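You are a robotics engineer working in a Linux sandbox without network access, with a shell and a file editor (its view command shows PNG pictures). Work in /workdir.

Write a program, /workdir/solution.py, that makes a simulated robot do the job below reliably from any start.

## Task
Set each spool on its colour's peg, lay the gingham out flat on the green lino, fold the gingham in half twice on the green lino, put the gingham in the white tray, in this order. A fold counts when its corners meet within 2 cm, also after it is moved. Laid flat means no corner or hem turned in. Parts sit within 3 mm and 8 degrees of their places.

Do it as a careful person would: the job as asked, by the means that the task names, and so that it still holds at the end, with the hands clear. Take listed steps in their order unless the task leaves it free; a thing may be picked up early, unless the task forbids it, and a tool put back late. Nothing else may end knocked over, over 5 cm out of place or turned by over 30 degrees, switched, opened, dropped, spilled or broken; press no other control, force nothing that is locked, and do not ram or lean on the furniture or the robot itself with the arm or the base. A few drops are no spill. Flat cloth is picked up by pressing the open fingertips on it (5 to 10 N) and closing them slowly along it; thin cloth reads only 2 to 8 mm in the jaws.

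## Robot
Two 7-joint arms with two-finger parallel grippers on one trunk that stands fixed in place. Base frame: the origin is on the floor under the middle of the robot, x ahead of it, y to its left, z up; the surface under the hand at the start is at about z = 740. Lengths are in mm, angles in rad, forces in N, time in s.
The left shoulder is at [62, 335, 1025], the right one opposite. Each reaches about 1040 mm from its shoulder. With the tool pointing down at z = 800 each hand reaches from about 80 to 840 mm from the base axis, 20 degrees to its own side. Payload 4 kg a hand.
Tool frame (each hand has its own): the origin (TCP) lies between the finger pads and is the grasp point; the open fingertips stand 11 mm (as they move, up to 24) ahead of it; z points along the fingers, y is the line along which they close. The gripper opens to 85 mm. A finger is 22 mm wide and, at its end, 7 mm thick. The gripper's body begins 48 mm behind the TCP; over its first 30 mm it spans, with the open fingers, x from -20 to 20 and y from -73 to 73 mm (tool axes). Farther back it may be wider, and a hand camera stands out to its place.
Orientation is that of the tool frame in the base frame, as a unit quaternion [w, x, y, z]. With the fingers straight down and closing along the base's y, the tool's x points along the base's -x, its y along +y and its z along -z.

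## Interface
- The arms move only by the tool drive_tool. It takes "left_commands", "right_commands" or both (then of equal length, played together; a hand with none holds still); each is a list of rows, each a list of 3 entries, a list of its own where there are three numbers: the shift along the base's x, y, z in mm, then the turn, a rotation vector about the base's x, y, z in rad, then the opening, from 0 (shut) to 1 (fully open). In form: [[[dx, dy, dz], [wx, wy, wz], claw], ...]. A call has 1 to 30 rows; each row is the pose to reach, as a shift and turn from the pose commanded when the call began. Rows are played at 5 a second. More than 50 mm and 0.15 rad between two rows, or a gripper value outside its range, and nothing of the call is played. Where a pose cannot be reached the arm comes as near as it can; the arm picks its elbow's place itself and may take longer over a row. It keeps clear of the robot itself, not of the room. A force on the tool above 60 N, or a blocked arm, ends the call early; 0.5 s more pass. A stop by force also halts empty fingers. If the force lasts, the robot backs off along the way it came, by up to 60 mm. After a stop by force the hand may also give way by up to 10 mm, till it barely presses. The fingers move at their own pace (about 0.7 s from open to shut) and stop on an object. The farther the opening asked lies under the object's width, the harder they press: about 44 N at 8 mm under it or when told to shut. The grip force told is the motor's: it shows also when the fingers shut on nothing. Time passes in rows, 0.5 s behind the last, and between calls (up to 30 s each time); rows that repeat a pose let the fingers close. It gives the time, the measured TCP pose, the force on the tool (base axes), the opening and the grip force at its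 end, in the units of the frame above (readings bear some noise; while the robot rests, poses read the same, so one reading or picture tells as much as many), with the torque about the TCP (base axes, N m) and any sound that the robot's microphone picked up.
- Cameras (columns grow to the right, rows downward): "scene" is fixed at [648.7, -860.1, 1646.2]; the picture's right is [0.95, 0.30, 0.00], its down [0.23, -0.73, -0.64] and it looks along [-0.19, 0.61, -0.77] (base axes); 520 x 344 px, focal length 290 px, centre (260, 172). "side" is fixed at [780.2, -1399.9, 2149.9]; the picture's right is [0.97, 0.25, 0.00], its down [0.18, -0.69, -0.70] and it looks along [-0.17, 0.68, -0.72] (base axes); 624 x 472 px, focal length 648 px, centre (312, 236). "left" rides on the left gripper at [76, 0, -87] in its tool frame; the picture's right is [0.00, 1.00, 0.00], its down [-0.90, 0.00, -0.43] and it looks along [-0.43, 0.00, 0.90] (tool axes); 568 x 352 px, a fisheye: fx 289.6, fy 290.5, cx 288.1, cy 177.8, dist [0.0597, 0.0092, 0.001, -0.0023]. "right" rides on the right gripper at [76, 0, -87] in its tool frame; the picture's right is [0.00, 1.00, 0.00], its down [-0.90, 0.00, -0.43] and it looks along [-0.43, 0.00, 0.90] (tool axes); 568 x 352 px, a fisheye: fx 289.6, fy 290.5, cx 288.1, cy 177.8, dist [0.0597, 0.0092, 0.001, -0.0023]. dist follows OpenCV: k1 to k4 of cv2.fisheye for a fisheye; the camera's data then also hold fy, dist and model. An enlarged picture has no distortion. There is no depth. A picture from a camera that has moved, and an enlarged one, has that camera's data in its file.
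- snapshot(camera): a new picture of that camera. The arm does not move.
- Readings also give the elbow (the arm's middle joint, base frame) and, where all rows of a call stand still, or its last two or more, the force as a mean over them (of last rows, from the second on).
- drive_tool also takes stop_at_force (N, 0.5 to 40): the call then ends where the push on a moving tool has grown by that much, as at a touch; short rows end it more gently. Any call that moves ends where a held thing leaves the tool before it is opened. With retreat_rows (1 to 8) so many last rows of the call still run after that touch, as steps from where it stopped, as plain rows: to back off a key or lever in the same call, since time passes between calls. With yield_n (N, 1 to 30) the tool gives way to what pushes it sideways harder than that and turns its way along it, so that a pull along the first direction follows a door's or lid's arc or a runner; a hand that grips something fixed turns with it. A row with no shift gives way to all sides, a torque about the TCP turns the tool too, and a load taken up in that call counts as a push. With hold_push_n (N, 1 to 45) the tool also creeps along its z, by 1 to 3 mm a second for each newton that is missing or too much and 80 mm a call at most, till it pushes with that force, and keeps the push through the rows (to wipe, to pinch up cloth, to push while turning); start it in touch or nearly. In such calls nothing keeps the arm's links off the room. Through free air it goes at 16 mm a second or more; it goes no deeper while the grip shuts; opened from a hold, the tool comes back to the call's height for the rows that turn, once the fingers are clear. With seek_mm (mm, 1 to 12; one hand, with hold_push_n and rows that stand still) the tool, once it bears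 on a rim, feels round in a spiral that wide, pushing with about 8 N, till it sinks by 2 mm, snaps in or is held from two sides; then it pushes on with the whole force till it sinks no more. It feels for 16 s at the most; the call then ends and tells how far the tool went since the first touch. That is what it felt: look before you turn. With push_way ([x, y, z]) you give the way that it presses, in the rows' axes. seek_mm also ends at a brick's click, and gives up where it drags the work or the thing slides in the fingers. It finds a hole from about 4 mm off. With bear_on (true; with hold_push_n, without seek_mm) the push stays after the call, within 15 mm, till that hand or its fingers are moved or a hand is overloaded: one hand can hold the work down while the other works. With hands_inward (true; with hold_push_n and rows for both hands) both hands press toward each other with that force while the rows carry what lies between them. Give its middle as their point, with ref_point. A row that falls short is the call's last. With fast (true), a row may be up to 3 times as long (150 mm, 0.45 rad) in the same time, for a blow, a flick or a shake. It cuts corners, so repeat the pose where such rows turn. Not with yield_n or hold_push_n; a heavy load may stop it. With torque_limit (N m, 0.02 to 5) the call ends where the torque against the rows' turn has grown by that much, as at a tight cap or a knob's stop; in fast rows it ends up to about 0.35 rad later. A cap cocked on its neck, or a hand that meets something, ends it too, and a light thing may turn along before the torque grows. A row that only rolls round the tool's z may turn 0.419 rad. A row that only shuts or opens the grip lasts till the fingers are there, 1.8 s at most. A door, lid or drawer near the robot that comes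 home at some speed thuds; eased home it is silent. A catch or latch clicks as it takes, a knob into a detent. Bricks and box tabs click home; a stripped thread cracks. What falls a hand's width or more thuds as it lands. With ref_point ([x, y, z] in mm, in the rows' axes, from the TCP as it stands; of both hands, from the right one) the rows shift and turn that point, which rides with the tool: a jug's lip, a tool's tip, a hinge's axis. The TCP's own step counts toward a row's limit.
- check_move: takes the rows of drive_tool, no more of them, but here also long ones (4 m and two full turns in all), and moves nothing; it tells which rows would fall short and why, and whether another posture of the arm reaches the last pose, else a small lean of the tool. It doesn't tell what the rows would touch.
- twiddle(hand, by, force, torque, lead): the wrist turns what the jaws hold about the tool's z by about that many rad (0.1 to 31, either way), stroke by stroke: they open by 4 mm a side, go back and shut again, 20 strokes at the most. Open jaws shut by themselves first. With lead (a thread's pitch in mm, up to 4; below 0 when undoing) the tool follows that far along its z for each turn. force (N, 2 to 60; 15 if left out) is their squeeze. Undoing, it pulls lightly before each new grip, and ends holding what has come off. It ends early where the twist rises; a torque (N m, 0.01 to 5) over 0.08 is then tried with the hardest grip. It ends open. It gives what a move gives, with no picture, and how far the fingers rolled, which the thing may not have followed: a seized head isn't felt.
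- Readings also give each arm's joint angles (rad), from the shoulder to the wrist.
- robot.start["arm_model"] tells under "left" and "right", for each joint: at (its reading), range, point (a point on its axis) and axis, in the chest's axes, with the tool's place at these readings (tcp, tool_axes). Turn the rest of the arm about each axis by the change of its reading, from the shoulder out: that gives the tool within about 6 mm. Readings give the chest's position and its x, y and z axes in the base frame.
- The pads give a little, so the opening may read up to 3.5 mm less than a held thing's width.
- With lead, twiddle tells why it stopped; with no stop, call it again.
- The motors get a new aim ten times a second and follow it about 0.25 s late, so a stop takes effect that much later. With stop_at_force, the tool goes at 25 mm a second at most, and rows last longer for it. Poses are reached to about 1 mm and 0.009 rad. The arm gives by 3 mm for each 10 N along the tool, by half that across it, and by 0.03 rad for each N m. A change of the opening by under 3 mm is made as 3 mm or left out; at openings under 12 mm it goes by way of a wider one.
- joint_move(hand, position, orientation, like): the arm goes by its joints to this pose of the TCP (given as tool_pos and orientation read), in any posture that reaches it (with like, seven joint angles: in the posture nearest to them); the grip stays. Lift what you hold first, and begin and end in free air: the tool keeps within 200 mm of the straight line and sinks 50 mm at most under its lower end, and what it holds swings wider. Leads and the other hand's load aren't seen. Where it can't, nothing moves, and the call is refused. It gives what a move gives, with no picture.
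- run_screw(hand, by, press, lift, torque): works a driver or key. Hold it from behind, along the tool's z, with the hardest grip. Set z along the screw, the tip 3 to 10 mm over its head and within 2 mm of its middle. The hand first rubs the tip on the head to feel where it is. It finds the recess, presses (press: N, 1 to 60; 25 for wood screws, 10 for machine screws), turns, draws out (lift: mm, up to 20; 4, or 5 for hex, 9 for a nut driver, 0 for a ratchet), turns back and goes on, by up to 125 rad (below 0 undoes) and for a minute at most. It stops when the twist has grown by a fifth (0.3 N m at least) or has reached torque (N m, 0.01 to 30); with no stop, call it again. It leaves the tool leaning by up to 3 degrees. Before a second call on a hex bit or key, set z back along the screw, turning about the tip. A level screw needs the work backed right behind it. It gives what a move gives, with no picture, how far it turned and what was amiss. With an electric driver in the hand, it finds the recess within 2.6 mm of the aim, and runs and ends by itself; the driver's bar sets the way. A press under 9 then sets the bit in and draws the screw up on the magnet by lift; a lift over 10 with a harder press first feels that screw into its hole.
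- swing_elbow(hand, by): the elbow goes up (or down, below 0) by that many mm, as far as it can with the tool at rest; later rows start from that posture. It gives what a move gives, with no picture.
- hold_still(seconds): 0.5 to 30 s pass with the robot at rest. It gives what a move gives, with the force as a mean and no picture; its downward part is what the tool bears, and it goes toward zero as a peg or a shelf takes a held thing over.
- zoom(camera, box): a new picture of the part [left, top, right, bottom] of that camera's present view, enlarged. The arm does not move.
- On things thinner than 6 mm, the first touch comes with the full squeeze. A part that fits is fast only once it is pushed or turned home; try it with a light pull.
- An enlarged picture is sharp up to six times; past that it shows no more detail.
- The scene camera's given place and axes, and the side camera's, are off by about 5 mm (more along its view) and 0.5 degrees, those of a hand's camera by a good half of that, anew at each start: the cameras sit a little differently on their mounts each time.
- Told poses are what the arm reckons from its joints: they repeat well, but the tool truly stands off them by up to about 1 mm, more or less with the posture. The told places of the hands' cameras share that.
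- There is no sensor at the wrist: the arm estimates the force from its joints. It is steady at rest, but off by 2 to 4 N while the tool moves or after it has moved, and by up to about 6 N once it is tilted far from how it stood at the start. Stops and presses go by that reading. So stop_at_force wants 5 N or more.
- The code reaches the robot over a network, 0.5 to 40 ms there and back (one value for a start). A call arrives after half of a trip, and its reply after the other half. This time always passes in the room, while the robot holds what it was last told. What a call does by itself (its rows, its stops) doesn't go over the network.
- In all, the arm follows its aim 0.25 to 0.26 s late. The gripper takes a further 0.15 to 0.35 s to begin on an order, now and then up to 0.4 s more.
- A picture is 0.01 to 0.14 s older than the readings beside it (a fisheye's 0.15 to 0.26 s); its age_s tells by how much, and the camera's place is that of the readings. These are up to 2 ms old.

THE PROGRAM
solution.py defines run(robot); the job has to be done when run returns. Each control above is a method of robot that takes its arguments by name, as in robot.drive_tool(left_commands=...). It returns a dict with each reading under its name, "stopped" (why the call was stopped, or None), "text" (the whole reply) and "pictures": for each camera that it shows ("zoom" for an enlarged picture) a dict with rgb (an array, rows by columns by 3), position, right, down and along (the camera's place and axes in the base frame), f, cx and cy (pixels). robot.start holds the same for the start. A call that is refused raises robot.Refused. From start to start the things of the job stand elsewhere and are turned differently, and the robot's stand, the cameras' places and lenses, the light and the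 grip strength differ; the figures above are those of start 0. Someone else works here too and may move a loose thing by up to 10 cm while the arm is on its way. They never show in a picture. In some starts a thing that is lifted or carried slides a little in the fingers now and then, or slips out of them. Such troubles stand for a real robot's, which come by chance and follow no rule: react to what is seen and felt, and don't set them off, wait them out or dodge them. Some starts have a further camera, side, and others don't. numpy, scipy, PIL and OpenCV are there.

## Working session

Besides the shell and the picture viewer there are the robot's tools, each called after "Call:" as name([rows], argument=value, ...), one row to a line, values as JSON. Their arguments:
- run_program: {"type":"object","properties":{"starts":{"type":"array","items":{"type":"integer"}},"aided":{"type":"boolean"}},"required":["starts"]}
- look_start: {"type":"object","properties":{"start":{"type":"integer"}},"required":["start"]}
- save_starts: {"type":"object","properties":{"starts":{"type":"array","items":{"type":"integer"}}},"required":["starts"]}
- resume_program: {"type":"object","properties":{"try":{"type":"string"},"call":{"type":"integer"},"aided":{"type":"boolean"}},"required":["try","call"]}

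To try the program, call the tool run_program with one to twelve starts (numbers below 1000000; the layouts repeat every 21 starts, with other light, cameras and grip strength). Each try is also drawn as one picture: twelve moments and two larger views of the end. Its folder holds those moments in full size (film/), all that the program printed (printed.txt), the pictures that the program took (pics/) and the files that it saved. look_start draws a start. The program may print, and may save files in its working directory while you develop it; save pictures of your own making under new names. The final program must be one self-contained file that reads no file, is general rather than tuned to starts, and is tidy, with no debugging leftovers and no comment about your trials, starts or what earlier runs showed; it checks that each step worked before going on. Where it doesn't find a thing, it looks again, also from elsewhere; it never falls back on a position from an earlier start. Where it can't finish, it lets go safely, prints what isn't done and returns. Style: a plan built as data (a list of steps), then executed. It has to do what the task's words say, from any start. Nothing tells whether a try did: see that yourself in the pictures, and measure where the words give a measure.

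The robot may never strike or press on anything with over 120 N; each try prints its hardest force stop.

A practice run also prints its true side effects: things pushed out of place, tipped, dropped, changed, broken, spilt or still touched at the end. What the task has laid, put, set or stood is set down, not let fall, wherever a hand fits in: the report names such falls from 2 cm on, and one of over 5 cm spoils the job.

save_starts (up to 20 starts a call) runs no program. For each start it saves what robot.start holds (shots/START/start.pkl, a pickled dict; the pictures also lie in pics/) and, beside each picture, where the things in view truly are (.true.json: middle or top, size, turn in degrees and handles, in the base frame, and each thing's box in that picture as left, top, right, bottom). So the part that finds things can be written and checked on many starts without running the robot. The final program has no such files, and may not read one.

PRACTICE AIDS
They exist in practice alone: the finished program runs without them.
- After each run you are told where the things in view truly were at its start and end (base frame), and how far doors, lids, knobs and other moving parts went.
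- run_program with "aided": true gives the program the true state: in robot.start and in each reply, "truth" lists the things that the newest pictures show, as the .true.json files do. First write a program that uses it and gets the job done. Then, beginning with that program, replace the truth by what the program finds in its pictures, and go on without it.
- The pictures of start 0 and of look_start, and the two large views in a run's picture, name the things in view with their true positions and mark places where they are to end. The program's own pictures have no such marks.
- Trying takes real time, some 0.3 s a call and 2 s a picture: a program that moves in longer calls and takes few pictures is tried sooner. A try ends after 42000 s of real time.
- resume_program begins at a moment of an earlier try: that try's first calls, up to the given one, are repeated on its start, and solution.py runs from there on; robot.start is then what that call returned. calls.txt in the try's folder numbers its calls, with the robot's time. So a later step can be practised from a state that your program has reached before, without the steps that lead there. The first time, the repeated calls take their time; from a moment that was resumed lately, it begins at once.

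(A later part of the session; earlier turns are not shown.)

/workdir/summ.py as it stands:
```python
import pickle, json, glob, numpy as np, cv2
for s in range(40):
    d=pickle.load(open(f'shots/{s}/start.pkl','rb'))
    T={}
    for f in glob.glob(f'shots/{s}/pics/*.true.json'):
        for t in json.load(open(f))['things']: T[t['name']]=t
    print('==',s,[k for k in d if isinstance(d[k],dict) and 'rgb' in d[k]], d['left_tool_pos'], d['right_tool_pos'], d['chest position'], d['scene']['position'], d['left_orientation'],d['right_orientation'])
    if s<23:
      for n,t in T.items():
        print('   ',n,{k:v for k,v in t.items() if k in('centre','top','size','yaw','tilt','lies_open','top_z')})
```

```bash
cd /workdir && sed -i "s/\[k for k in d if isinstance(d\[k\],dict) and 'rgb' in d\[k\]\]/list(d['pictures'])/; s/d\['scene'\]/d['pictures']['scene']/" summ.py && python3 summ.py | cut -c1-220
```

```text
== 0 ['scene', 'right', 'left', 'side'] [537.3, 365.2, 1025.2] [455.4, -65.4, 1092.4] [0.0, 0.1, 1024.7] [ 648.7 -860.1 1646.2] [0.001, -0.001, 1.0, 0.0] [0.0, 0.0, 1.0, 0.001]
    red linen spool {'centre': [565.0, 176.0, 769.0], 'size': [30.0, 30.0, 42.0], 'yaw': 163.0, 'tilt': 0}
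    green linen spool {'centre': [574.0, 238.0, 769.0], 'size': [30.0, 30.0, 42.0], 'yaw': -177.0, 'tilt': 0}
    blue linen spool {'centre': [334.0, 231.0, 769.0], 'size': [30.0, 30.0, 42.0], 'yaw': -153.0, 'tilt': 0}
    yellow linen spool {'centre': [383.0, 207.0, 769.0], 'size': [30.0, 30.0, 42.0], 'yaw': -90.0, 'tilt': 0}
    black linen spool {'centre': [503.0, 207.0, 769.0], 'size': [30.0, 30.0, 42.0], 'yaw': -90.0, 'tilt': 0}
    gingham {'centre': [723.0, 247.0, 761.0], 'top_z': 814.0, 'lies_open': 0.26}
    green lino {'top': [540.0, -85.0, 740.0], 'size': [950.0, 580.0], 'yaw': -90.0}
    fabric tray {'top': [432.0, -390.0, 744.0], 'size': [252.0, 252.0], 'yaw': -80.0}
    thread stand {'centre': [443.0, 295.0, 772.0], 'size': [56.0, 296.0, 48.0], 'yaw': -90.0, 'tilt': 0}
    thread board {'centre': [443.0, 255.0, 744.0], 'size': [160.0, 310.0, 8.0], 'yaw': -90.0, 'tilt': 0}
== 1 ['scene', 'right', 'left', 'side'] [464.4, 404.2, 1048.3] [376.2, 1.3, 1066.2] [-0.0, 0.1, 1024.7] [ 893.5  743.9 1533.3] [-0.001, -0.001, 1.0, 0.002] [0.001, 0.0, 1.0, 0.001]
    red linen spool {'centre': [443.0, 257.0, 769.0], 'size': [30.0, 30.0, 42.0], 'yaw': -90.0, 'tilt': 0}
    green linen spool {'centre': [572.0, 240.0, 769.0], 'size': [30.0, 30.0, 42.0], 'yaw': -147.0, 'tilt': 0}
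    blue linen spool {'centre': [291.0, 243.0, 769.0], 'size': [30.0, 30.0, 42.0], 'yaw': -75.0, 'tilt': 0}
    yellow linen spool {'centre': [385.0, 226.0, 769.0], 'size': [30.0, 30.0, 42.0], 'yaw': -132.0, 'tilt': 0}
    black linen spool {'centre': [503.0, 257.0, 769.0], 'size': [30.0, 30.0, 42.0], 'yaw': -90.0, 'tilt': 0}
    gingham {'centre': [727.0, 241.0, 766.0], 'top_z': 816.0, 'lies_open': 0.17}
    green lino {'top': [540.0, -35.0, 740.0], 'size': [950.0, 580.0], 'yaw': -90.0}
    fabric tray {'top': [425.0, -282.0, 744.0], 'size': [252.0, 252.0], 'yaw': -101.0}
    thread stand {'centre': [443.0, 345.0, 772.0], 'size': [56.0, 296.0, 48.0], 'yaw': -90.0, 'tilt': 0}
    thread board {'centre': [443.0, 305.0, 744.0], 'size': [160.0, 310.0, 8.0], 'yaw': -90.0, 'tilt': 0}
    white tray {'centre': [425.0, -282.0, 755.0], 'size': [260.0, 260.0, 30.0], 'yaw': -101.0, 'tilt': 0}
== 2 ['scene', 'right', 'left', 'side'] [472.2, 413.0, 1003.9] [449.1, -98.2, 1068.7] [-0.2, -0.2, 1024.8] [ 743.9  577.  1763. ] [0.001, 0.0, 1.0, 0.0] [0.0, 0.0, 1.0, 0.0]
    red linen spool {'centre': [493.0, 257.0, 769.0], 'size': [30.0, 30.0, 42.0], 'yaw': -90.0, 'tilt': 0}
    green linen spool {'centre': [660.0, 212.0, 765.0], 'size': [30.0, 30.0, 42.0], 'yaw': 92.0, 'tilt': 17}
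    blue linen spool {'centre': [345.0, 234.0, 769.0], 'size': [30.0, 30.0, 42.0], 'yaw': 107.0, 'tilt': 0}
    yellow linen spool {'centre': [433.0, 257.0, 769.0], 'size': [30.0, 30.0, 42.0], 'yaw': -90.0, 'tilt': 0}
    black linen spool {'centre': [553.0, 257.0, 769.0], 'size': [30.0, 30.0, 42.0], 'yaw': -90.0, 'tilt': 0}
    gingham {'centre': [795.0, 300.0, 761.0], 'top_z': 799.0, 'lies_open': 0.24}
    green lino {'top': [590.0, -35.0, 740.0], 'size': [950.0, 580.0], 'yaw': -90.0}
    fabric tray {'top': [474.0, -397.0, 744.0], 'size': [252.0, 252.0], 'yaw': -83.0}
    thread stand {'centre': [493.0, 345.0, 772.0], 'size': [56.0, 296.0, 48.0], 'yaw': -90.0, 'tilt': 0}
    thread board {'centre': [493.0, 305.0, 744.0], 'size': [160.0, 310.0, 8.0], 'yaw': -90.0, 'tilt': 0}
    white tray {'centre': [474.0, -397.0, 755.0], 'size': [260.0, 260.0, 30.0], 'yaw': -83.0, 'tilt': 0}
== 3 ['scene', 'right', 'left', 'side'] [456.0, 294.5, 1030.3] [526.7, -131.3, 1000.4] [-0.2, -0.1, 1024.8] [ 713.6  996.7 1682.6] [0.0, -0.001, 1.0, 0.001] [0.0, -0.001, 1.0, 0.001]
    red linen spool {'centre': [467.0, 180.0, 769.0], 'size': [30.0, 30.0, 42.0], 'yaw': -33.0, 'tilt': 0}
    green linen spool {'centre': [593.0, 149.0, 769.0], 'size': [30.0, 30.0, 42.0], 'yaw': 59.0, 'tilt': 0}
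    blue linen spool {'centre': [528.0, 172.0, 769.0], 'size': [30.0, 30.0, 42.0], 'yaw': -179.0, 'tilt': 0}
    yellow linen spool {'centre': [383.0, 157.0, 769.0], 'size': [30.0, 30.0, 42.0], 'yaw': -90.0, 'tilt': 0}
    black linen spool {'centre': [509.0, 128.0, 769.0], 'size': [30.0, 30.0, 42.0], 'yaw': 93.0, 'tilt': 0}
    gingham {'centre': [745.0, 200.0, 761.0], 'top_z': 799.0, 'lies_open': 0.24}
    green lino {'top': [540.0, -135.0, 740.0], 'size': [950.0, 580.0], 'yaw': -90.0}
    fabric tray {'top': [403.0, -512.0, 744.0], 'size': [252.0, 252.0], 'yaw': -93.0}
    thread stand {'centre': [443.0, 245.0, 772.0], 'size': [56.0, 296.0, 48.0], 'yaw': -90.0, 'tilt': 0}
    thread board {'centre': [443.0, 205.0, 744.0], 'size': [160.0, 310.0, 8.0], 'yaw': -90.0, 'tilt': 0}
    yellow painting t-shirt {'centre': [716.0, -460.0, 775.0], 'top_z': 868.0, 'lies_open': 0.17}
== 4 ['scene', 'right', 'left', 'side'] [453.9, 299.9, 1080.0] [374.4, -36.0, 1079.7] [0.0, -0.0, 1024.8] [ 447.1 -905.3 1589.7] [0.0, -0.001, 1.0, 0.0] [0.0, 0.0, 1.0, 0.0]
    red linen spool {'centre': [379.0, 232.0, 769.0], 'size': [30.0, 30.0, 42.0], 'yaw': 12.0, 'tilt': 0}
    green linen spool {'centre': [465.0, 138.0, 754.0], 'size': [30.0, 30.0, 42.0], 'yaw': -167.0, 'tilt': 90}
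    blue linen spool {'centre': [530.0, 192.0, 769.0], 'size': [30.0, 30.0, 42.0], 'yaw': -166.0, 'tilt': 0}
    yellow linen spool {'centre': [333.0, 207.0, 769.0], 'size': [30.0, 30.0, 42.0], 'yaw': -90.0, 'tilt': 0}
    black linen spool {'centre': [240.0, 156.0, 764.0], 'size': [30.0, 30.0, 42.0], 'yaw': 125.0, 'tilt': 19}
    gingham {'centre': [675.0, 192.0, 767.0], 'top_z': 819.0, 'lies_open': 0.16}
    green lino {'top': [490.0, -85.0, 740.0], 'size': [950.0, 580.0], 'yaw': -90.0}
    fabric tray {'top': [360.0, -432.0, 744.0], 'size': [252.0, 252.0], 'yaw': -98.0}
    thread stand {'centre': [393.0, 295.0, 772.0], 'size': [56.0, 296.0, 48.0], 'yaw': -90.0, 'tilt': 0}
    thread board {'centre': [393.0, 255.0, 744.0], 'size': [160.0, 310.0, 8.0], 'yaw': -90.0, 'tilt': 0}
== 5 ['scene', 'right', 'left', 'side'] [538.4, 320.4, 1002.8] [428.1, -167.2, 1077.3] [0.0, 0.1, 1024.7] [-149.6  466.1 1646.5] [0.0, 0.0, 1.0, 0.0] [0.001, 0.0, 1.0, 0.001]
    red linen spool {'centre': [406.0, 126.0, 769.0], 'size': [30.0, 30.0, 42.0], 'yaw': -19.0, 'tilt': 0}
    green linen spool {'centre': [507.0, 123.0, 769.0], 'size': [30.0, 30.0, 42.0], 'yaw': -77.0, 'tilt': 0}
    blue linen spool {'centre': [243.0, 76.0, 769.0], 'size': [30.0, 30.0, 42.0], 'yaw': -35.0, 'tilt': 0}
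    yellow linen spool {'centre': [333.0, 107.0, 769.0], 'size': [30.0, 30.0, 42.0], 'yaw': -90.0, 'tilt': 0}
    black linen spool {'centre': [586.0, 40.0, 754.0], 'size': [30.0, 30.0, 42.0], 'yaw': -175.0, 'tilt': 90}
    gingham {'centre': [695.0, 150.0, 761.0], 'top_z': 799.0, 'lies_open': 0.24}
    green lino {'top': [490.0, -185.0, 740.0], 'size': [950.0, 580.0], 'yaw': -90.0}
    fabric tray {'top': [417.0, -521.0, 744.0], 'size': [252.0, 252.0], 'yaw': -88.0}
    thread stand {'centre': [393.0, 195.0, 772.0], 'size': [56.0, 296.0, 48.0], 'yaw': -90.0, 'tilt': 0}
    thread board {'centre': [393.0, 155.0, 744.0], 'size': [160.0, 310.0, 8.0], 'yaw': -90.0, 'tilt': 0}
== 6 ['scene', 'right', 'left', 'side'] [457.3, 292.5, 1088.1] [452.6, -79.0, 1088.5] [0.2, 0.0, 1024.9] [ 805.6  646.1 1636.5] [0.001, -0.002, 1.0, -0.002] [-0.001, 0.0, 1.0, -0.001]
    red linen spool {'centre': [443.0, 207.0, 769.0], 'size': [30.0, 30.0, 42.0], 'yaw': -90.0, 'tilt': 0}
    green linen spool {'centre': [596.0, 128.0, 754.0], 'size': [30.0, 30.0, 42.0], 'yaw': 179.0, 'tilt': 90}
    blue linen spool {'centre': [323.0, 207.0, 769.0], 'size': [30.0, 30.0, 42.0], 'yaw': -90.0, 'tilt': 0}
    yellow linen spool {'centre': [374.0, 236.0, 769.0], 'size': [30.0, 30.0, 42.0], 'yaw': 98.0, 'tilt': 0}
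    black linen spool {'centre': [503.0, 207.0, 769.0], 'size': [30.0, 30.0, 42.0], 'yaw': -90.0, 'tilt': 0}
    gingham {'centre': [729.0, 203.0, 760.0], 'top_z': 812.0, 'lies_open': 0.27}
    green lino {'top': [540.0, -85.0, 740.0], 'size': [950.0, 580.0], 'yaw': -90.0}
    fabric tray {'top': [441.0, -406.0, 744.0], 'size': [252.0, 252.0], 'yaw': -84.0}
    thread stand {'centre': [443.0, 295.0, 772.0], 'size': [56.0, 296.0, 48.0], 'yaw': -90.0, 'tilt': 0}
    thread board {'centre': [443.0, 255.0, 744.0], 'size': [160.0, 310.0, 8.0], 'yaw': -90.0, 'tilt': 0}
== 7 ['scene', 'right', 'left', 'side'] [455.2, 297.5, 1075.2] [447.0, -108.8, 1036.9] [0.1, 0.0, 1024.8] [-364.4  629.1 1838.2] [0.001, 0.0, 1.0, 0.0] [0.0, 0.0, 1.0, 0.0]
    red linen spool {'centre': [436.0, 149.0, 769.0], 'size': [30.0, 30.0, 42.0], 'yaw': -4.0, 'tilt': 0}
    green linen spool {'centre': [572.0, 89.0, 754.0], 'size': [30.0, 30.0, 42.0], 'yaw': 7.0, 'tilt': 90}
    blue linen spool {'centre': [299.0, 155.0, 769.0], 'size': [30.0, 30.0, 42.0], 'yaw': -113.0, 'tilt': 0}
    yellow linen spool {'centre': [358.0, 141.0, 769.0], 'size': [30.0, 30.0, 42.0], 'yaw': 163.0, 'tilt': 0}
    black linen spool {'centre': [503.0, 157.0, 769.0], 'size': [30.0, 30.0, 42.0], 'yaw': -90.0, 'tilt': 0}
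    gingham {'centre': [727.0, 222.0, 763.0], 'top_z': 811.0, 'lies_open': 0.2}
    green lino {'top': [540.0, -135.0, 740.0], 'size': [950.0, 580.0], 'yaw': -90.0}
    fabric tray {'top': [437.0, -395.0, 744.0], 'size': [252.0, 252.0], 'yaw': -93.0}
    thread stand {'centre': [443.0, 245.0, 772.0], 'size': [56.0, 296.0, 48.0], 'yaw': -90.0, 'tilt': 0}
    thread board {'centre': [443.0, 205.0, 744.0], 'size': [160.0, 310.0, 8.0], 'yaw': -90.0, 'tilt': 0}
    white tray {'centre': [437.0, -395.0, 755.0], 'size': [260.0, 260.0, 30.0], 'yaw': -93.0, 'tilt': 0}
== 8 ['scene', 'right', 'left', 'side'] [433.1, 328.6, 1086.3] [526.4, -134.7, 989.1] [0.1, -0.0, 1024.9] [ 954.8  844.  1886. ] [0.001, 0.0, 1.0, 0.0] [0.001, 0.0, 1.0, 0.0]
    red linen spool {'centre': [493.0, 207.0, 769.0], 'size': [30.0, 30.0, 42.0], 'yaw': -90.0, 'tilt': 0}
    green linen spool {'centre': [641.0, 231.0, 769.0], 'size': [30.0, 30.0, 42.0], 'yaw': -14.0, 'tilt': 0}
    blue linen spool {'centre': [373.0, 207.0, 769.0], 'size': [30.0, 30.0, 42.0], 'yaw': -90.0, 'tilt': 0}
    yellow linen spool {'centre': [433.0, 207.0, 769.0], 'size': [30.0, 30.0, 42.0], 'yaw': -90.0, 'tilt': 0}
    black linen spool {'centre': [553.0, 207.0, 769.0], 'size': [30.0, 30.0, 42.0], 'yaw': -90.0, 'tilt': 0}
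    gingham {'centre': [778.0, 235.0, 759.0], 'top_z': 795.0, 'lies_open': 0.27}
    green lino {'top': [590.0, -85.0, 740.0], 'size': [950.0, 580.0], 'yaw': -90.0}
    fabric tray {'top': [476.0, -430.0, 744.0], 'size': [252.0, 252.0], 'yaw': -73.0}
    thread stand {'centre': [493.0, 295.0, 772.0], 'size': [56.0, 296.0, 48.0], 'yaw': -90.0, 'tilt': 0}
    thread board {'centre': [493.0, 255.0, 744.0], 'size': [160.0, 310.0, 8.0], 'yaw': -90.0, 'tilt': 0}
    white tray {'centre': [476.0, -430.0, 755.0], 'size': [260.0, 260.0, 30.0], 'yaw': -73.0, 'tilt': 0}
    yellow painting t-shirt {'centre': [766.0, -410.0, 775.0], 'top_z': 868.0, 'lies_open': 0.17}
== 9 ['scene', 'right', 'left', 'side'] [457.0, 293.6, 1080.0] [448.3, -102.6, 1051.8] [0.0, -0.1, 1024.7] [ 796.8 -809.4 1644.3] [0.0, 0.0, 1.0, 0.0] [0.001, 0.0, 1.0, 0.0]
    red linen spool {'centre': [447.0, 190.0, 769.0], 'size': [30.0, 30.0, 42.0], 'yaw': 72.0, 'tilt': 0}
    green linen spool {'centre': [593.0, 197.0, 769.0], 'size': [30.0, 30.0, 42.0], 'yaw': 20.0, 'tilt': 0}
    blue linen spool {'centre': [356.0, 139.0, 754.0], 'size': [30.0, 30.0, 42.0], 'yaw': 2.0, 'tilt': 90}
    yellow linen spool {'centre': [374.0, 224.0, 769.0], 'size': [30.0, 30.0, 42.0], 'yaw': -147.0, 'tilt': 0}
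    black linen spool {'centre': [513.0, 202.0, 769.0], 'size': [30.0, 30.0, 42.0], 'yaw': -173.0, 'tilt': 0}
    gingham {'centre': [730.0, 224.0, 760.0], 'top_z': 804.0, 'lies_open': 0.28}
    green lino {'top': [540.0, -85.0, 740.0], 'size': [950.0, 580.0], 'yaw': -90.0}
    fabric tray {'top': [415.0, -396.0, 744.0], 'size': [252.0, 252.0], 'yaw': -81.0}
    thread stand {'centre': [443.0, 295.0, 772.0], 'size': [56.0, 296.0, 48.0], 'yaw': -90.0, 'tilt': 0}
    thread board {'centre': [443.0, 255.0, 744.0], 'size': [160.0, 310.0, 8.0], 'yaw': -90.0, 'tilt': 0}
    white tray {'centre': [415.0, -396.0, 755.0], 'size': [260.0, 260.0, 30.0], 'yaw': -81.0, 'tilt': 0}
== 10 ['scene', 'right', 'left', 'side'] [469.3, 433.7, 1052.4] [454.8, -66.7, 1065.2] [0.2, -0.1, 1025.1] [ 671.2 -880.3 1566. ] [0.001, 0.0, 1.0, -0.001] [0.0, 0.0, 1.0, 0.0]
    red linen spool {'centre': [477.0, 268.0, 769.0], 'size': [30.0, 30.0, 42.0], 'yaw': 51.0, 'tilt': 0}
    green linen spool {'centre': [578.0, 189.0, 754.0], 'size': [30.0, 30.0, 42.0], 'yaw': 9.0, 'tilt': 90}
    blue linen spool {'centre': [296.0, 191.0, 754.0], 'size': [30.0, 30.0, 42.0], 'yaw': 176.0, 'tilt': 90}
    yellow linen spool {'centre': [313.0, 276.0, 769.0], 'size': [30.0, 30.0, 42.0], 'yaw': -134.0, 'tilt': 0}
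    black linen spool {'centre': [377.0, 278.0, 769.0], 'size': [30.0, 30.0, 42.0], 'yaw': -43.0, 'tilt': 0}
    gingham {'centre': [722.0, 283.0, 765.0], 'top_z': 824.0, 'lies_open': 0.16}
    green lino {'top': [540.0, -35.0, 740.0], 'size': [950.0, 580.0], 'yaw': -90.0}
    fabric tray {'top': [446.0, -301.0, 744.0], 'size': [252.0, 252.0], 'yaw': -107.0}
    thread stand {'centre': [443.0, 345.0, 772.0], 'size': [56.0, 296.0, 48.0], 'yaw': -90.0, 'tilt': 0}
    thread board {'centre': [443.0, 305.0, 744.0], 'size': [160.0, 310.0, 8.0], 'yaw': -90.0, 'tilt': 0}
    white tray {'centre': [446.0, -301.0, 755.0], 'size': [260.0, 260.0, 30.0], 'yaw': -107.0, 'tilt': 0}
== 11 ['scene', 'right', 'left', 'side'] [414.2, 199.7, 1085.8] [444.7, -117.1, 1044.3] [-0.1, -0.0, 1024.7] [ 118.2 -833.2 1650.8] [0.0, 0.0, 1.0, 0.0] [0.0, 0.0, 1.0, 0.001]
    red linen spool {'centre': [606.0, 44.0, 754.0], 'size': [30.0, 30.0, 42.0], 'yaw': -8.0, 'tilt': 90}
    green linen spool {'centre': [674.0, 112.0, 754.0], 'size': [30.0, 30.0, 42.0], 'yaw': 95.0, 'tilt': 90}
    blue linen spool {'centre': [458.0, 44.0, 754.0], 'size': [30.0, 30.0, 42.0], 'yaw': 175.0, 'tilt': 90}
    yellow linen spool {'centre': [457.0, 124.0, 769.0], 'size': [30.0, 30.0, 42.0], 'yaw': 63.0, 'tilt': 0}
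    black linen spool {'centre': [524.0, 113.0, 769.0], 'size': [30.0, 30.0, 42.0], 'yaw': 28.0, 'tilt': 0}
    gingham {'centre': [795.0, 150.0, 760.0], 'top_z': 799.0, 'lies_open': 0.24}
    green lino {'top': [590.0, -185.0, 740.0], 'size': [950.0, 580.0], 'yaw': -90.0}
    fabric tray {'top': [445.0, -460.0, 744.0], 'size': [252.0, 252.0], 'yaw': -92.0}
    thread stand {'centre': [493.0, 195.0, 772.0], 'size': [56.0, 296.0, 48.0], 'yaw': -90.0, 'tilt': 0}
    thread board {'centre': [493.0, 155.0, 744.0], 'size': [160.0, 310.0, 8.0], 'yaw': -90.0, 'tilt': 0}
< truncated lines 141-160 >
...abric tray {'top': [412.0, -477.0, 744.0], 'size': [252.0, 252.0], 'yaw': -85.0}
    thread stand {'centre': [393.0, 245.0, 772.0], 'size': [56.0, 296.0, 48.0], 'yaw': -90.0, 'tilt': 0}
    thread board {'centre': [393.0, 205.0, 744.0], 'size': [160.0, 310.0, 8.0], 'yaw': -90.0, 'tilt': 0}
    yellow painting t-shirt {'centre': [666.0, -460.0, 775.0], 'top_z': 868.0, 'lies_open': 0.17}
    white tray {'centre': [412.0, -477.0, 755.0], 'size': [260.0, 260.0, 30.0], 'yaw': -85.0, 'tilt': 0}
== 14 ['scene', 'right', 'left', 'side'] [555.8, 543.7, 1008.6] [456.9, -46.9, 991.8] [0.1, 0.1, 1024.9] [ -39.3 1085.  1780.6] [0.0, -0.001, 1.0, 0.0] [0.0, -0.001, 1.0, 0.001]
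    red linen spool {'centre': [457.0, 280.0, 769.0], 'size': [30.0, 30.0, 42.0], 'yaw': -133.0, 'tilt': 0}
    green linen spool {'centre': [543.0, 191.0, 754.0], 'size': [30.0, 30.0, 42.0], 'yaw': 16.0, 'tilt': 90}
    blue linen spool {'centre': [325.0, 193.0, 754.0], 'size': [30.0, 30.0, 42.0], 'yaw': 174.0, 'tilt': 90}
    yellow linen spool {'centre': [333.0, 286.0, 769.0], 'size': [30.0, 30.0, 42.0], 'yaw': 170.0, 'tilt': 0}
    black linen spool {'centre': [429.0, 190.0, 754.0], 'size': [30.0, 30.0, 42.0], 'yaw': -7.0, 'tilt': 90}
    gingham {'centre': [685.0, 274.0, 760.0], 'top_z': 800.0, 'lies_open': 0.28}
    green lino {'top': [490.0, -35.0, 740.0], 'size': [950.0, 580.0], 'yaw': -90.0}
    fabric tray {'top': [392.0, -366.0, 744.0], 'size': [252.0, 252.0], 'yaw': -77.0}
    thread stand {'centre': [393.0, 345.0, 772.0], 'size': [56.0, 296.0, 48.0], 'yaw': -90.0, 'tilt': 0}
    thread board {'centre': [393.0, 305.0, 744.0], 'size': [160.0, 310.0, 8.0], 'yaw': -90.0, 'tilt': 0}
    white tray {'centre': [392.0, -366.0, 755.0], 'size': [260.0, 260.0, 30.0], 'yaw': -77.0, 'tilt': 0}
    yellow painting t-shirt {'centre': [666.0, -360.0, 775.0], 'top_z': 868.0, 'lies_open': 0.17}
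== 15 ['scene', 'right', 'left', 'side'] [523.6, 345.3, 996.5] [532.4, -106.8, 1018.6] [0.1, -0.1, 1024.7] [-113.2  978.1 2300.3] [0.0, 0.0, 1.0, 0.0] [0.0, -0.001, 1.0, 0.0]
    red linen spool {'centre': [442.0, 234.0, 769.0], 'size': [30.0, 30.0, 42.0], 'yaw': -69.0, 'tilt': 0}
    green linen spool {'centre': [572.0, 223.0, 769.0], 'size': [30.0, 30.0, 42.0], 'yaw': -50.0, 'tilt': 0}
    blue linen spool {'centre': [323.0, 207.0, 769.0], 'size': [30.0, 30.0, 42.0], 'yaw': -90.0, 'tilt': 0}
    yellow linen spool {'centre': [383.0, 207.0, 769.0], 'size': [30.0, 30.0, 42.0], 'yaw': -90.0, 'tilt': 0}
    black linen spool {'centre': [503.0, 207.0, 769.0], 'size': [30.0, 30.0, 42.0], 'yaw': -90.0, 'tilt': 0}
    gingham {'centre': [710.0, 228.0, 761.0], 'top_z': 814.0, 'lies_open': 0.26}
    green lino {'top': [540.0, -85.0, 740.0], 'size': [950.0, 580.0], 'yaw': -90.0}
    fabric tray {'top': [429.0, -419.0, 744.0], 'size': [252.0, 252.0], 'yaw': -90.0}
    thread stand {'centre': [443.0, 295.0, 772.0], 'size': [56.0, 296.0, 48.0], 'yaw': -90.0, 'tilt': 0}
    thread board {'centre': [443.0, 255.0, 744.0], 'size': [160.0, 310.0, 8.0], 'yaw': -90.0, 'tilt': 0}
    white tray {'centre': [429.0, -419.0, 755.0], 'size': [260.0, 260.0, 30.0], 'yaw': -90.0, 'tilt': 0}
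    yellow painting t-shirt {'centre': [716.0, -410.0, 775.0], 'top_z': 868.0, 'lies_open': 0.17}
== 16 ['scene', 'right', 'left', 'side'] [458.1, 428.0, 1055.8] [375.6, -1.3, 991.0] [0.1, -0.0, 1025.0] [ 299.9 -841.8 1632.5] [0.0, -0.001, 1.0, -0.001] [0.001, -0.003, 1.0, 0.0]
    red linen spool {'centre': [385.0, 207.0, 765.0], 'size': [30.0, 30.0, 42.0], 'yaw': -50.0, 'tilt': 18}
    green linen spool {'centre': [500.0, 269.0, 769.0], 'size': [30.0, 30.0, 42.0], 'yaw': 87.0, 'tilt': 0}
    blue linen spool {'centre': [264.0, 201.0, 754.0], 'size': [30.0, 30.0, 42.0], 'yaw': 164.0, 'tilt': 90}
    yellow linen spool {'centre': [304.0, 278.0, 769.0], 'size': [30.0, 30.0, 42.0], 'yaw': 82.0, 'tilt': 0}
    black linen spool {'centre': [298.0, 190.0, 754.0], 'size': [30.0, 30.0, 42.0], 'yaw': 172.0, 'tilt': 90}
    gingham {'centre': [663.0, 256.0, 761.0], 'top_z': 803.0, 'lies_open': 0.25}
    green lino {'top': [490.0, -35.0, 740.0], 'size': [950.0, 580.0], 'yaw': -90.0}
    fabric tray {'top': [423.0, -409.0, 744.0], 'size': [252.0, 252.0], 'yaw': -91.0}
    thread stand {'centre': [393.0, 345.0, 772.0], 'size': [56.0, 296.0, 48.0], 'yaw': -90.0, 'tilt': 0}
    thread board {'centre': [393.0, 305.0, 744.0], 'size': [160.0, 310.0, 8.0], 'yaw': -90.0, 'tilt': 0}
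== 17 ['scene', 'right', 'left', 'side'] [410.9, 206.1, 1091.8] [441.9, -126.9, 1092.8] [0.2, -0.1, 1024.9] [ 970.1  227.1 1810.2] [0.0, -0.002, 1.0, -0.003] [0.0, 0.0, 1.0, 0.001]
    red linen spool {'centre': [446.0, 47.0, 754.0], 'size': [30.0, 30.0, 42.0], 'yaw': 7.0, 'tilt': 90}
    green linen spool {'centre': [603.0, 89.0, 769.0], 'size': [30.0, 30.0, 42.0], 'yaw': -80.0, 'tilt': 0}
    blue linen spool {'centre': [342.0, 88.0, 769.0], 'size': [30.0, 30.0, 42.0], 'yaw': 58.0, 'tilt': 0}
    yellow linen spool {'centre': [436.0, 126.0, 769.0], 'size': [30.0, 30.0, 42.0], 'yaw': 91.0, 'tilt': 0}
    black linen spool {'centre': [695.0, 103.0, 755.0], 'size': [30.0, 30.0, 42.0], 'yaw': 85.0, 'tilt': 90}
    gingham {'centre': [795.0, 150.0, 760.0], 'top_z': 799.0, 'lies_open': 0.24}
    green lino {'top': [590.0, -185.0, 740.0], 'size': [950.0, 580.0], 'yaw': -90.0}
    fabric tray {'top': [503.0, -484.0, 744.0], 'size': [252.0, 252.0], 'yaw': -89.0}
    thread stand {'centre': [493.0, 195.0, 772.0], 'size': [56.0, 296.0, 48.0], 'yaw': -90.0, 'tilt': 0}
    thread board {'centre': [493.0, 155.0, 744.0], 'size': [160.0, 310.0, 8.0], 'yaw': -90.0, 'tilt': 0}
== 18 ['scene', 'right', 'left', 'side'] [526.9, 339.5, 1009.2] [450.9, -87.5, 1075.2] [-0.0, 0.0, 1024.8] [ 619.7 -768.2 1779.3] [0.0, 0.0, 1.0, 0.0] [0.0, 0.0, 1.0, 0.0]
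    red linen spool {'centre': [397.0, 169.0, 769.0], 'size': [30.0, 30.0, 42.0], 'yaw': 22.0, 'tilt': 0}
    green linen spool {'centre': [566.0, 160.0, 761.0], 'size': [30.0, 30.0, 42.0], 'yaw': -68.0, 'tilt': 0}
    blue linen spool {'centre': [245.0, 150.0, 769.0], 'size': [30.0, 30.0, 42.0], 'yaw': 123.0, 'tilt': 0}
    yellow linen spool {'centre': [333.0, 157.0, 769.0], 'size': [30.0, 30.0, 42.0], 'yaw': -90.0, 'tilt': 0}
    black linen spool {'centre': [502.0, 175.0, 769.0], 'size': [30.0, 30.0, 42.0], 'yaw': 176.0, 'tilt': 0}
    gingham {'centre': [695.0, 200.0, 761.0], 'top_z': 799.0, 'lies_open': 0.24}
    green lino {'top': [490.0, -135.0, 740.0], 'size': [950.0, 580.0], 'yaw': -90.0}
    fabric tray {'top': [385.0, -453.0, 744.0], 'size': [252.0, 252.0], 'yaw': -99.0}
    thread stand {'centre': [393.0, 245.0, 772.0], 'size': [56.0, 296.0, 48.0], 'yaw': -90.0, 'tilt': 0}
    thread board {'centre': [393.0, 205.0, 744.0], 'size': [160.0, 310.0, 8.0], 'yaw': -90.0, 'tilt': 0}
== 19 ['scene', 'right', 'left', 'side'] [464.0, 591.6, 1017.4] [375.7, -17.8, 1020.9] [0.0, 0.1, 1024.8] [ 803.9  658.4 1761.7] [-0.001, 0.0, 1.0, 0.0] [0.0, -0.001, 1.0, 0.0]
    red linen spool {'centre': [392.0, 276.0, 769.0], 'size': [30.0, 30.0, 42.0], 'yaw': -134.0, 'tilt': 0}
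    green linen spool {'centre': [541.0, 287.0, 769.0], 'size': [30.0, 30.0, 42.0], 'yaw': 42.0, 'tilt': 0}
    blue linen spool {'centre': [246.0, 334.0, 769.0], 'size': [30.0, 30.0, 42.0], 'yaw': -114.0, 'tilt': 0}
    yellow linen spool {'centre': [333.0, 307.0, 769.0], 'size': [30.0, 30.0, 42.0], 'yaw': -90.0, 'tilt': 0}
    black linen spool {'centre': [472.0, 300.0, 769.0], 'size': [30.0, 30.0, 42.0], 'yaw': 100.0, 'tilt': 0}
    gingham {'centre': [674.0, 359.0, 760.0], 'top_z': 814.0, 'lies_open': 0.23}
    green lino {'top': [490.0, 15.0, 740.0], 'size': [950.0, 580.0], 'yaw': -90.0}
    fabric tray {'top': [369.0, -353.0, 744.0], 'size': [252.0, 252.0], 'yaw': -94.0}
    thread stand {'centre': [393.0, 395.0, 772.0], 'size': [56.0, 296.0, 48.0], 'yaw': -90.0, 'tilt': 0}
    thread board {'centre': [393.0, 355.0, 744.0], 'size': [160.0, 310.0, 8.0], 'yaw': -90.0, 'tilt': 0}
    white tray {'centre': [369.0, -353.0, 755.0], 'size': [260.0, 260.0, 30.0], 'yaw': -94.0, 'tilt': 0}
== 20 ['scene', 'right', 'left', 'side'] [471.3, 402.5, 1016.0] [373.6, -42.7, 1025.3] [-0.0, 0.2, 1024.9] [  807.5 -1058.9  1910.1] [0.0, 0.0, 1.0, 0.0] [0.0, 0.001, 1.0, 0.001]
    red linen spool {'centre': [404.0, 137.0, 754.0], 'size': [30.0, 30.0, 42.0], 'yaw': -7.0, 'tilt': 90}
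    green linen spool {'centre': [627.0, 175.0, 754.0], 'size': [30.0, 30.0, 42.0], 'yaw': 87.0, 'tilt': 90}
    blue linen spool {'centre': [323.0, 207.0, 769.0], 'size': [30.0, 30.0, 42.0], 'yaw': -90.0, 'tilt': 0}
    yellow linen spool {'centre': [496.0, 157.0, 761.0], 'size': [30.0, 30.0, 42.0], 'yaw': -144.0, 'tilt': 0}
    black linen spool {'centre': [503.0, 207.0, 769.0], 'size': [30.0, 30.0, 42.0], 'yaw': -90.0, 'tilt': 0}
    gingham {'centre': [745.0, 250.0, 761.0], 'top_z': 799.0, 'lies_open': 0.24}
    green lino {'top': [540.0, -85.0, 740.0], 'size': [950.0, 580.0], 'yaw': -90.0}
    fabric tray {'top': [461.0, -389.0, 744.0], 'size': [252.0, 252.0], 'yaw': -94.0}
    thread stand {'centre': [443.0, 295.0, 772.0], 'size': [56.0, 296.0, 48.0], 'yaw': -90.0, 'tilt': 0}
    thread board {'centre': [443.0, 255.0, 744.0], 'size': [160.0, 310.0, 8.0], 'yaw': -90.0, 'tilt': 0}
== 21 ['scene', 'right', 'left', 'side'] [491.4, 389.6, 988.7] [536.0, -90.1, 992.5] [0.1, 0.2, 1024.7] [ 741.5 -832.8 1645.1] [0.001, 0.0, 1.0, 0.0] [0.0, 0.0, 1.0, -0.001]
    red linen spool {'centre': [565.0, 176.0, 769.0], 'size': [30.0, 30.0, 42.0], 'yaw': 163.0, 'tilt': 0}
    green linen spool {'centre': [574.0, 238.0, 769.0], 'size': [30.0, 30.0, 42.0], 'yaw': -177.0, 'tilt': 0}
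    blue linen spool {'centre': [334.0, 231.0, 769.0], 'size': [30.0, 30.0, 42.0], 'yaw': -153.0, 'tilt': 0}
    yellow linen spool {'centre': [383.0, 207.0, 769.0], 'size': [30.0, 30.0, 42.0], 'yaw': -90.0, 'tilt': 0}
    black linen spool {'centre': [503.0, 207.0, 769.0], 'size': [30.0, 30.0, 42.0], 'yaw': -90.0, 'tilt': 0}
    gingham {'centre': [723.0, 247.0, 761.0], 'top_z': 814.0, 'lies_open': 0.26}
    green lino {'top': [540.0, -85.0, 740.0], 'size': [950.0, 580.0], 'yaw': -90.0}
    fabric tray {'top': [432.0, -390.0, 744.0], 'size': [252.0, 252.0], 'yaw': -80.0}
    thread stand {'centre': [443.0, 295.0, 772.0], 'size': [56.0, 296.0, 48.0], 'yaw': -90.0, 'tilt': 0}
    thread board {'centre': [443.0, 255.0, 744.0], 'size': [160.0, 310.0, 8.0], 'yaw': -90.0, 'tilt': 0}
    white tray {'centre': [432.0, -390.0, 755.0], 'size': [260.0, 260.0, 30.0], 'yaw': -80.0, 'tilt': 0}
    yellow painting t-shirt {'centre': [716.0, -410.0, 775.0], 'top_z': 868.0, 'lies_open': 0.17}
== 22 ['scene', 'right', 'left', 'side'] [435.9, 324.5, 1088.4] [376.0, -16.1, 1058.6] [0.0, 0.1, 1024.8] [ 809.   966.8 1887.1] [0.001, -0.001, 1.0, 0.0] [0.001, 0.001, 1.0, 0.001]
    red linen spool {'centre': [443.0, 257.0, 769.0], 'size': [30.0, 30.0, 42.0], 'yaw': -90.0, 'tilt': 0}
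    green linen spool {'centre': [572.0, 240.0, 769.0], 'size': [30.0, 30.0, 42.0], 'yaw': -147.0, 'tilt': 0}
    blue linen spool {'centre': [291.0, 243.0, 769.0], 'size': [30.0, 30.0, 42.0], 'yaw': -75.0, 'tilt': 0}
    yellow linen spool {'centre': [385.0, 226.0, 769.0], 'size': [30.0, 30.0, 42.0], 'yaw': -132.0, 'tilt': 0}
    black linen spool {'centre': [503.0, 257.0, 769.0], 'size': [30.0, 30.0, 42.0], 'yaw': -90.0, 'tilt': 0}
    gingham {'centre': [727.0, 241.0, 766.0], 'top_z': 816.0, 'lies_open': 0.17}
    green lino {'top': [540.0, -35.0, 740.0], 'size': [950.0, 580.0], 'yaw': -90.0}
    fabric tray {'top': [425.0, -282.0, 744.0], 'size': [252.0, 252.0], 'yaw': -101.0}
    thread stand {'centre': [443.0, 345.0, 772.0], 'size': [56.0, 296.0, 48.0], 'yaw': -90.0, 'tilt': 0}
    thread board {'centre': [443.0, 305.0, 744.0], 'size': [160.0, 310.0, 8.0], 'yaw': -90.0, 'tilt': 0}
    white tray {'centre': [425.0, -282.0, 755.0], 'size': [260.0, 260.0, 30.0], 'yaw': -101.0, 'tilt': 0}
== 23 ['scene', 'right', 'left', 'side'] [457.7, 427.2, 1067.1] [374.9, -38.7, 1020.3] [-0.1, 0.0, 1024.7] [ 957.4  832.9 1944.6] [0.001, -0.001, 1.0, 0.0] [0.001, 0.0, 1.0, 0.0]
== 24 ['scene', 'right', 'left', 'side'] [456.6, 295.7, 1065.9] [443.9, -122.1, 1063.6] [-0.1, -0.0, 1024.7] [ 857.7  519.  1636. ] [0.0, -0.001, 1.0, 0.0] [0.001, -0.001, 1.0, 0.0]
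== 25 ['scene', 'right', 'left', 'side'] [488.5, 304.8, 1074.8] [375.4, -27.4, 1027.4] [0.0, 0.0, 1025.0] [ 832.6 -754.4 1641.7] [0.0, 0.0, 1.0, 0.0] [0.001, -0.001, 1.0, 0.001]
== 26 ['scene', 'right', 'left', 'side'] [474.1, 265.9, 1004.5] [440.5, -132.8, 1095.7] [-0.1, -0.1, 1024.9] [  862.3 -1240.3  1780.9] [0.0, -0.001, 1.0, 0.0] [0.0, 0.0, 1.0, 0.0]
== 27 ['scene', 'right', 'left', 'side'] [494.7, 384.6, 1008.9] [450.4, -92.7, 1097.7] [0.0, -0.1, 1024.9] [ 835.5 -976.3 1974.8] [0.0, 0.0, 1.0, 0.0] [0.0, 0.0, 1.0, 0.0]
== 28 ['scene', 'right', 'left', 'side'] [486.4, 241.8, 1058.4] [451.1, -91.2, 1074.0] [0.0, 0.1, 1024.8] [ 776.3 -910.2 1609.4] [0.001, 0.001, 1.0, -0.002] [0.001, 0.0, 1.0, 0.0]
== 29 ['scene', 'right', 'left', 'side'] [469.4, 343.2, 1053.5] [534.9, -93.0, 1010.2] [-0.1, 0.1, 1024.8] [ 949.6  450.5 1727.4] [0.001, -0.001, 1.0, 0.001] [-0.001, -0.001, 1.0, 0.0]
== 30 ['scene', 'right', 'left', 'side'] [492.7, 388.2, 1028.6] [374.3, -32.5, 1064.9] [0.0, -0.2, 1024.7] [ 873.1  456.8 1756.5] [0.001, 0.0, 1.0, 0.0] [0.0, 0.0, 1.0, 0.0]
== 31 ['scene', 'right', 'left', 'side'] [476.7, 407.3, 1026.7] [374.9, -17.1, 994.4] [-0.0, 0.0, 1024.8] [ 826.4 -680.7 1708.4] [0.0, -0.001, 1.0, 0.0] [-0.001, -0.001, 1.0, -0.001]
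== 32 ['scene', 'right', 'left', 'side'] [472.2, 268.4, 1068.8] [496.9, -220.2, 1036.3] [-0.0, -0.0, 1024.9] [  940.2 -1288.2  1704.8] [0.0, 0.0, 1.0, 0.001] [0.001, 0.0, 1.0, 0.001]
== 33 ['scene', 'right', 'left', 'side'] [481.6, 402.0, 1013.2] [376.9, -0.3, 1000.1] [-0.1, -0.2, 1024.6] [ 460.2 -966.6 1486.9] [0.001, 0.0, 1.0, 0.0] [0.0, 0.001, 1.0, 0.001]
== 34 ['scene', 'right', 'left', 'side'] [515.3, 357.1, 1069.5] [533.8, -98.1, 994.2] [-0.0, 0.2, 1024.7] [ 621.5 -815.9 1735.3] [0.001, 0.0, 1.0, 0.0] [0.001, 0.0, 1.0, 0.0]
== 35 ['scene', 'right', 'left', 'side'] [540.2, 508.4, 1004.4] [375.8, -22.9, 1083.7] [-0.2, 0.2, 1024.7] [ 773.7 -741.8 1646.5] [0.0, 0.0, 1.0, 0.0] [0.0, 0.0, 1.0, 0.001]
== 36 ['scene', 'right', 'left', 'side'] [492.5, 388.0, 1012.4] [531.7, -113.9, 1012.1] [0.0, 0.0, 1024.9] [ 807.  -963.7 1442.5] [0.001, -0.001, 1.0, 0.001] [0.0, 0.001, 1.0, 0.0]
== 37 ['scene', 'right', 'left', 'side'] [442.6, 443.3, 1076.7] [375.9, -13.8, 1030.7] [-0.1, 0.0, 1024.7] [ 827.7 -580.8 1749.8] [-0.002, 0.0, 1.0, 0.0] [0.0, -0.001, 1.0, 0.0]
== 38 ['scene', 'right', 'left', 'side'] [511.2, 184.2, 1009.6] [521.5, -150.7, 1017.2] [0.0, -0.0, 1024.7] [ 604.2  767.1 1442.8] [0.0, 0.0, 1.0, 0.0] [0.0, -0.001, 1.0, 0.001]
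== 39 ['scene', 'right', 'left', 'side'] [440.1, 319.7, 1065.3] [520.9, -155.3, 1014.6] [0.1, 0.2, 1024.7] [  742.8 -1270.3  1733.8] [0.001, -0.002, 1.0, -0.001] [0.0, 0.0, 1.0, 0.0]
```

```bash
cd /workdir && mkdir -p view && python3 -c "
import pickle,numpy as np,cv2
for part in range(2):
    ims=[]
    for s in range(part*12,part*12+12):
        d=pickle.load(open(f'shots/{s}/start.pkl','rb'))
        im=d['pictures']['scene']['rgb'][:,:,::-1].copy()
        im=cv2.resize(im,(520,344))
        cv2.putText(im,str(s),(5,25),0,0.9,(0,255,255),2)
        ims.append(im)
    cv2.imwrite(f'view/scenes{part}.png',np.vstack([np.hstack(ims[i*3:i*3+3]) for i in range(4)]))
"
```

```text
(no output)
```

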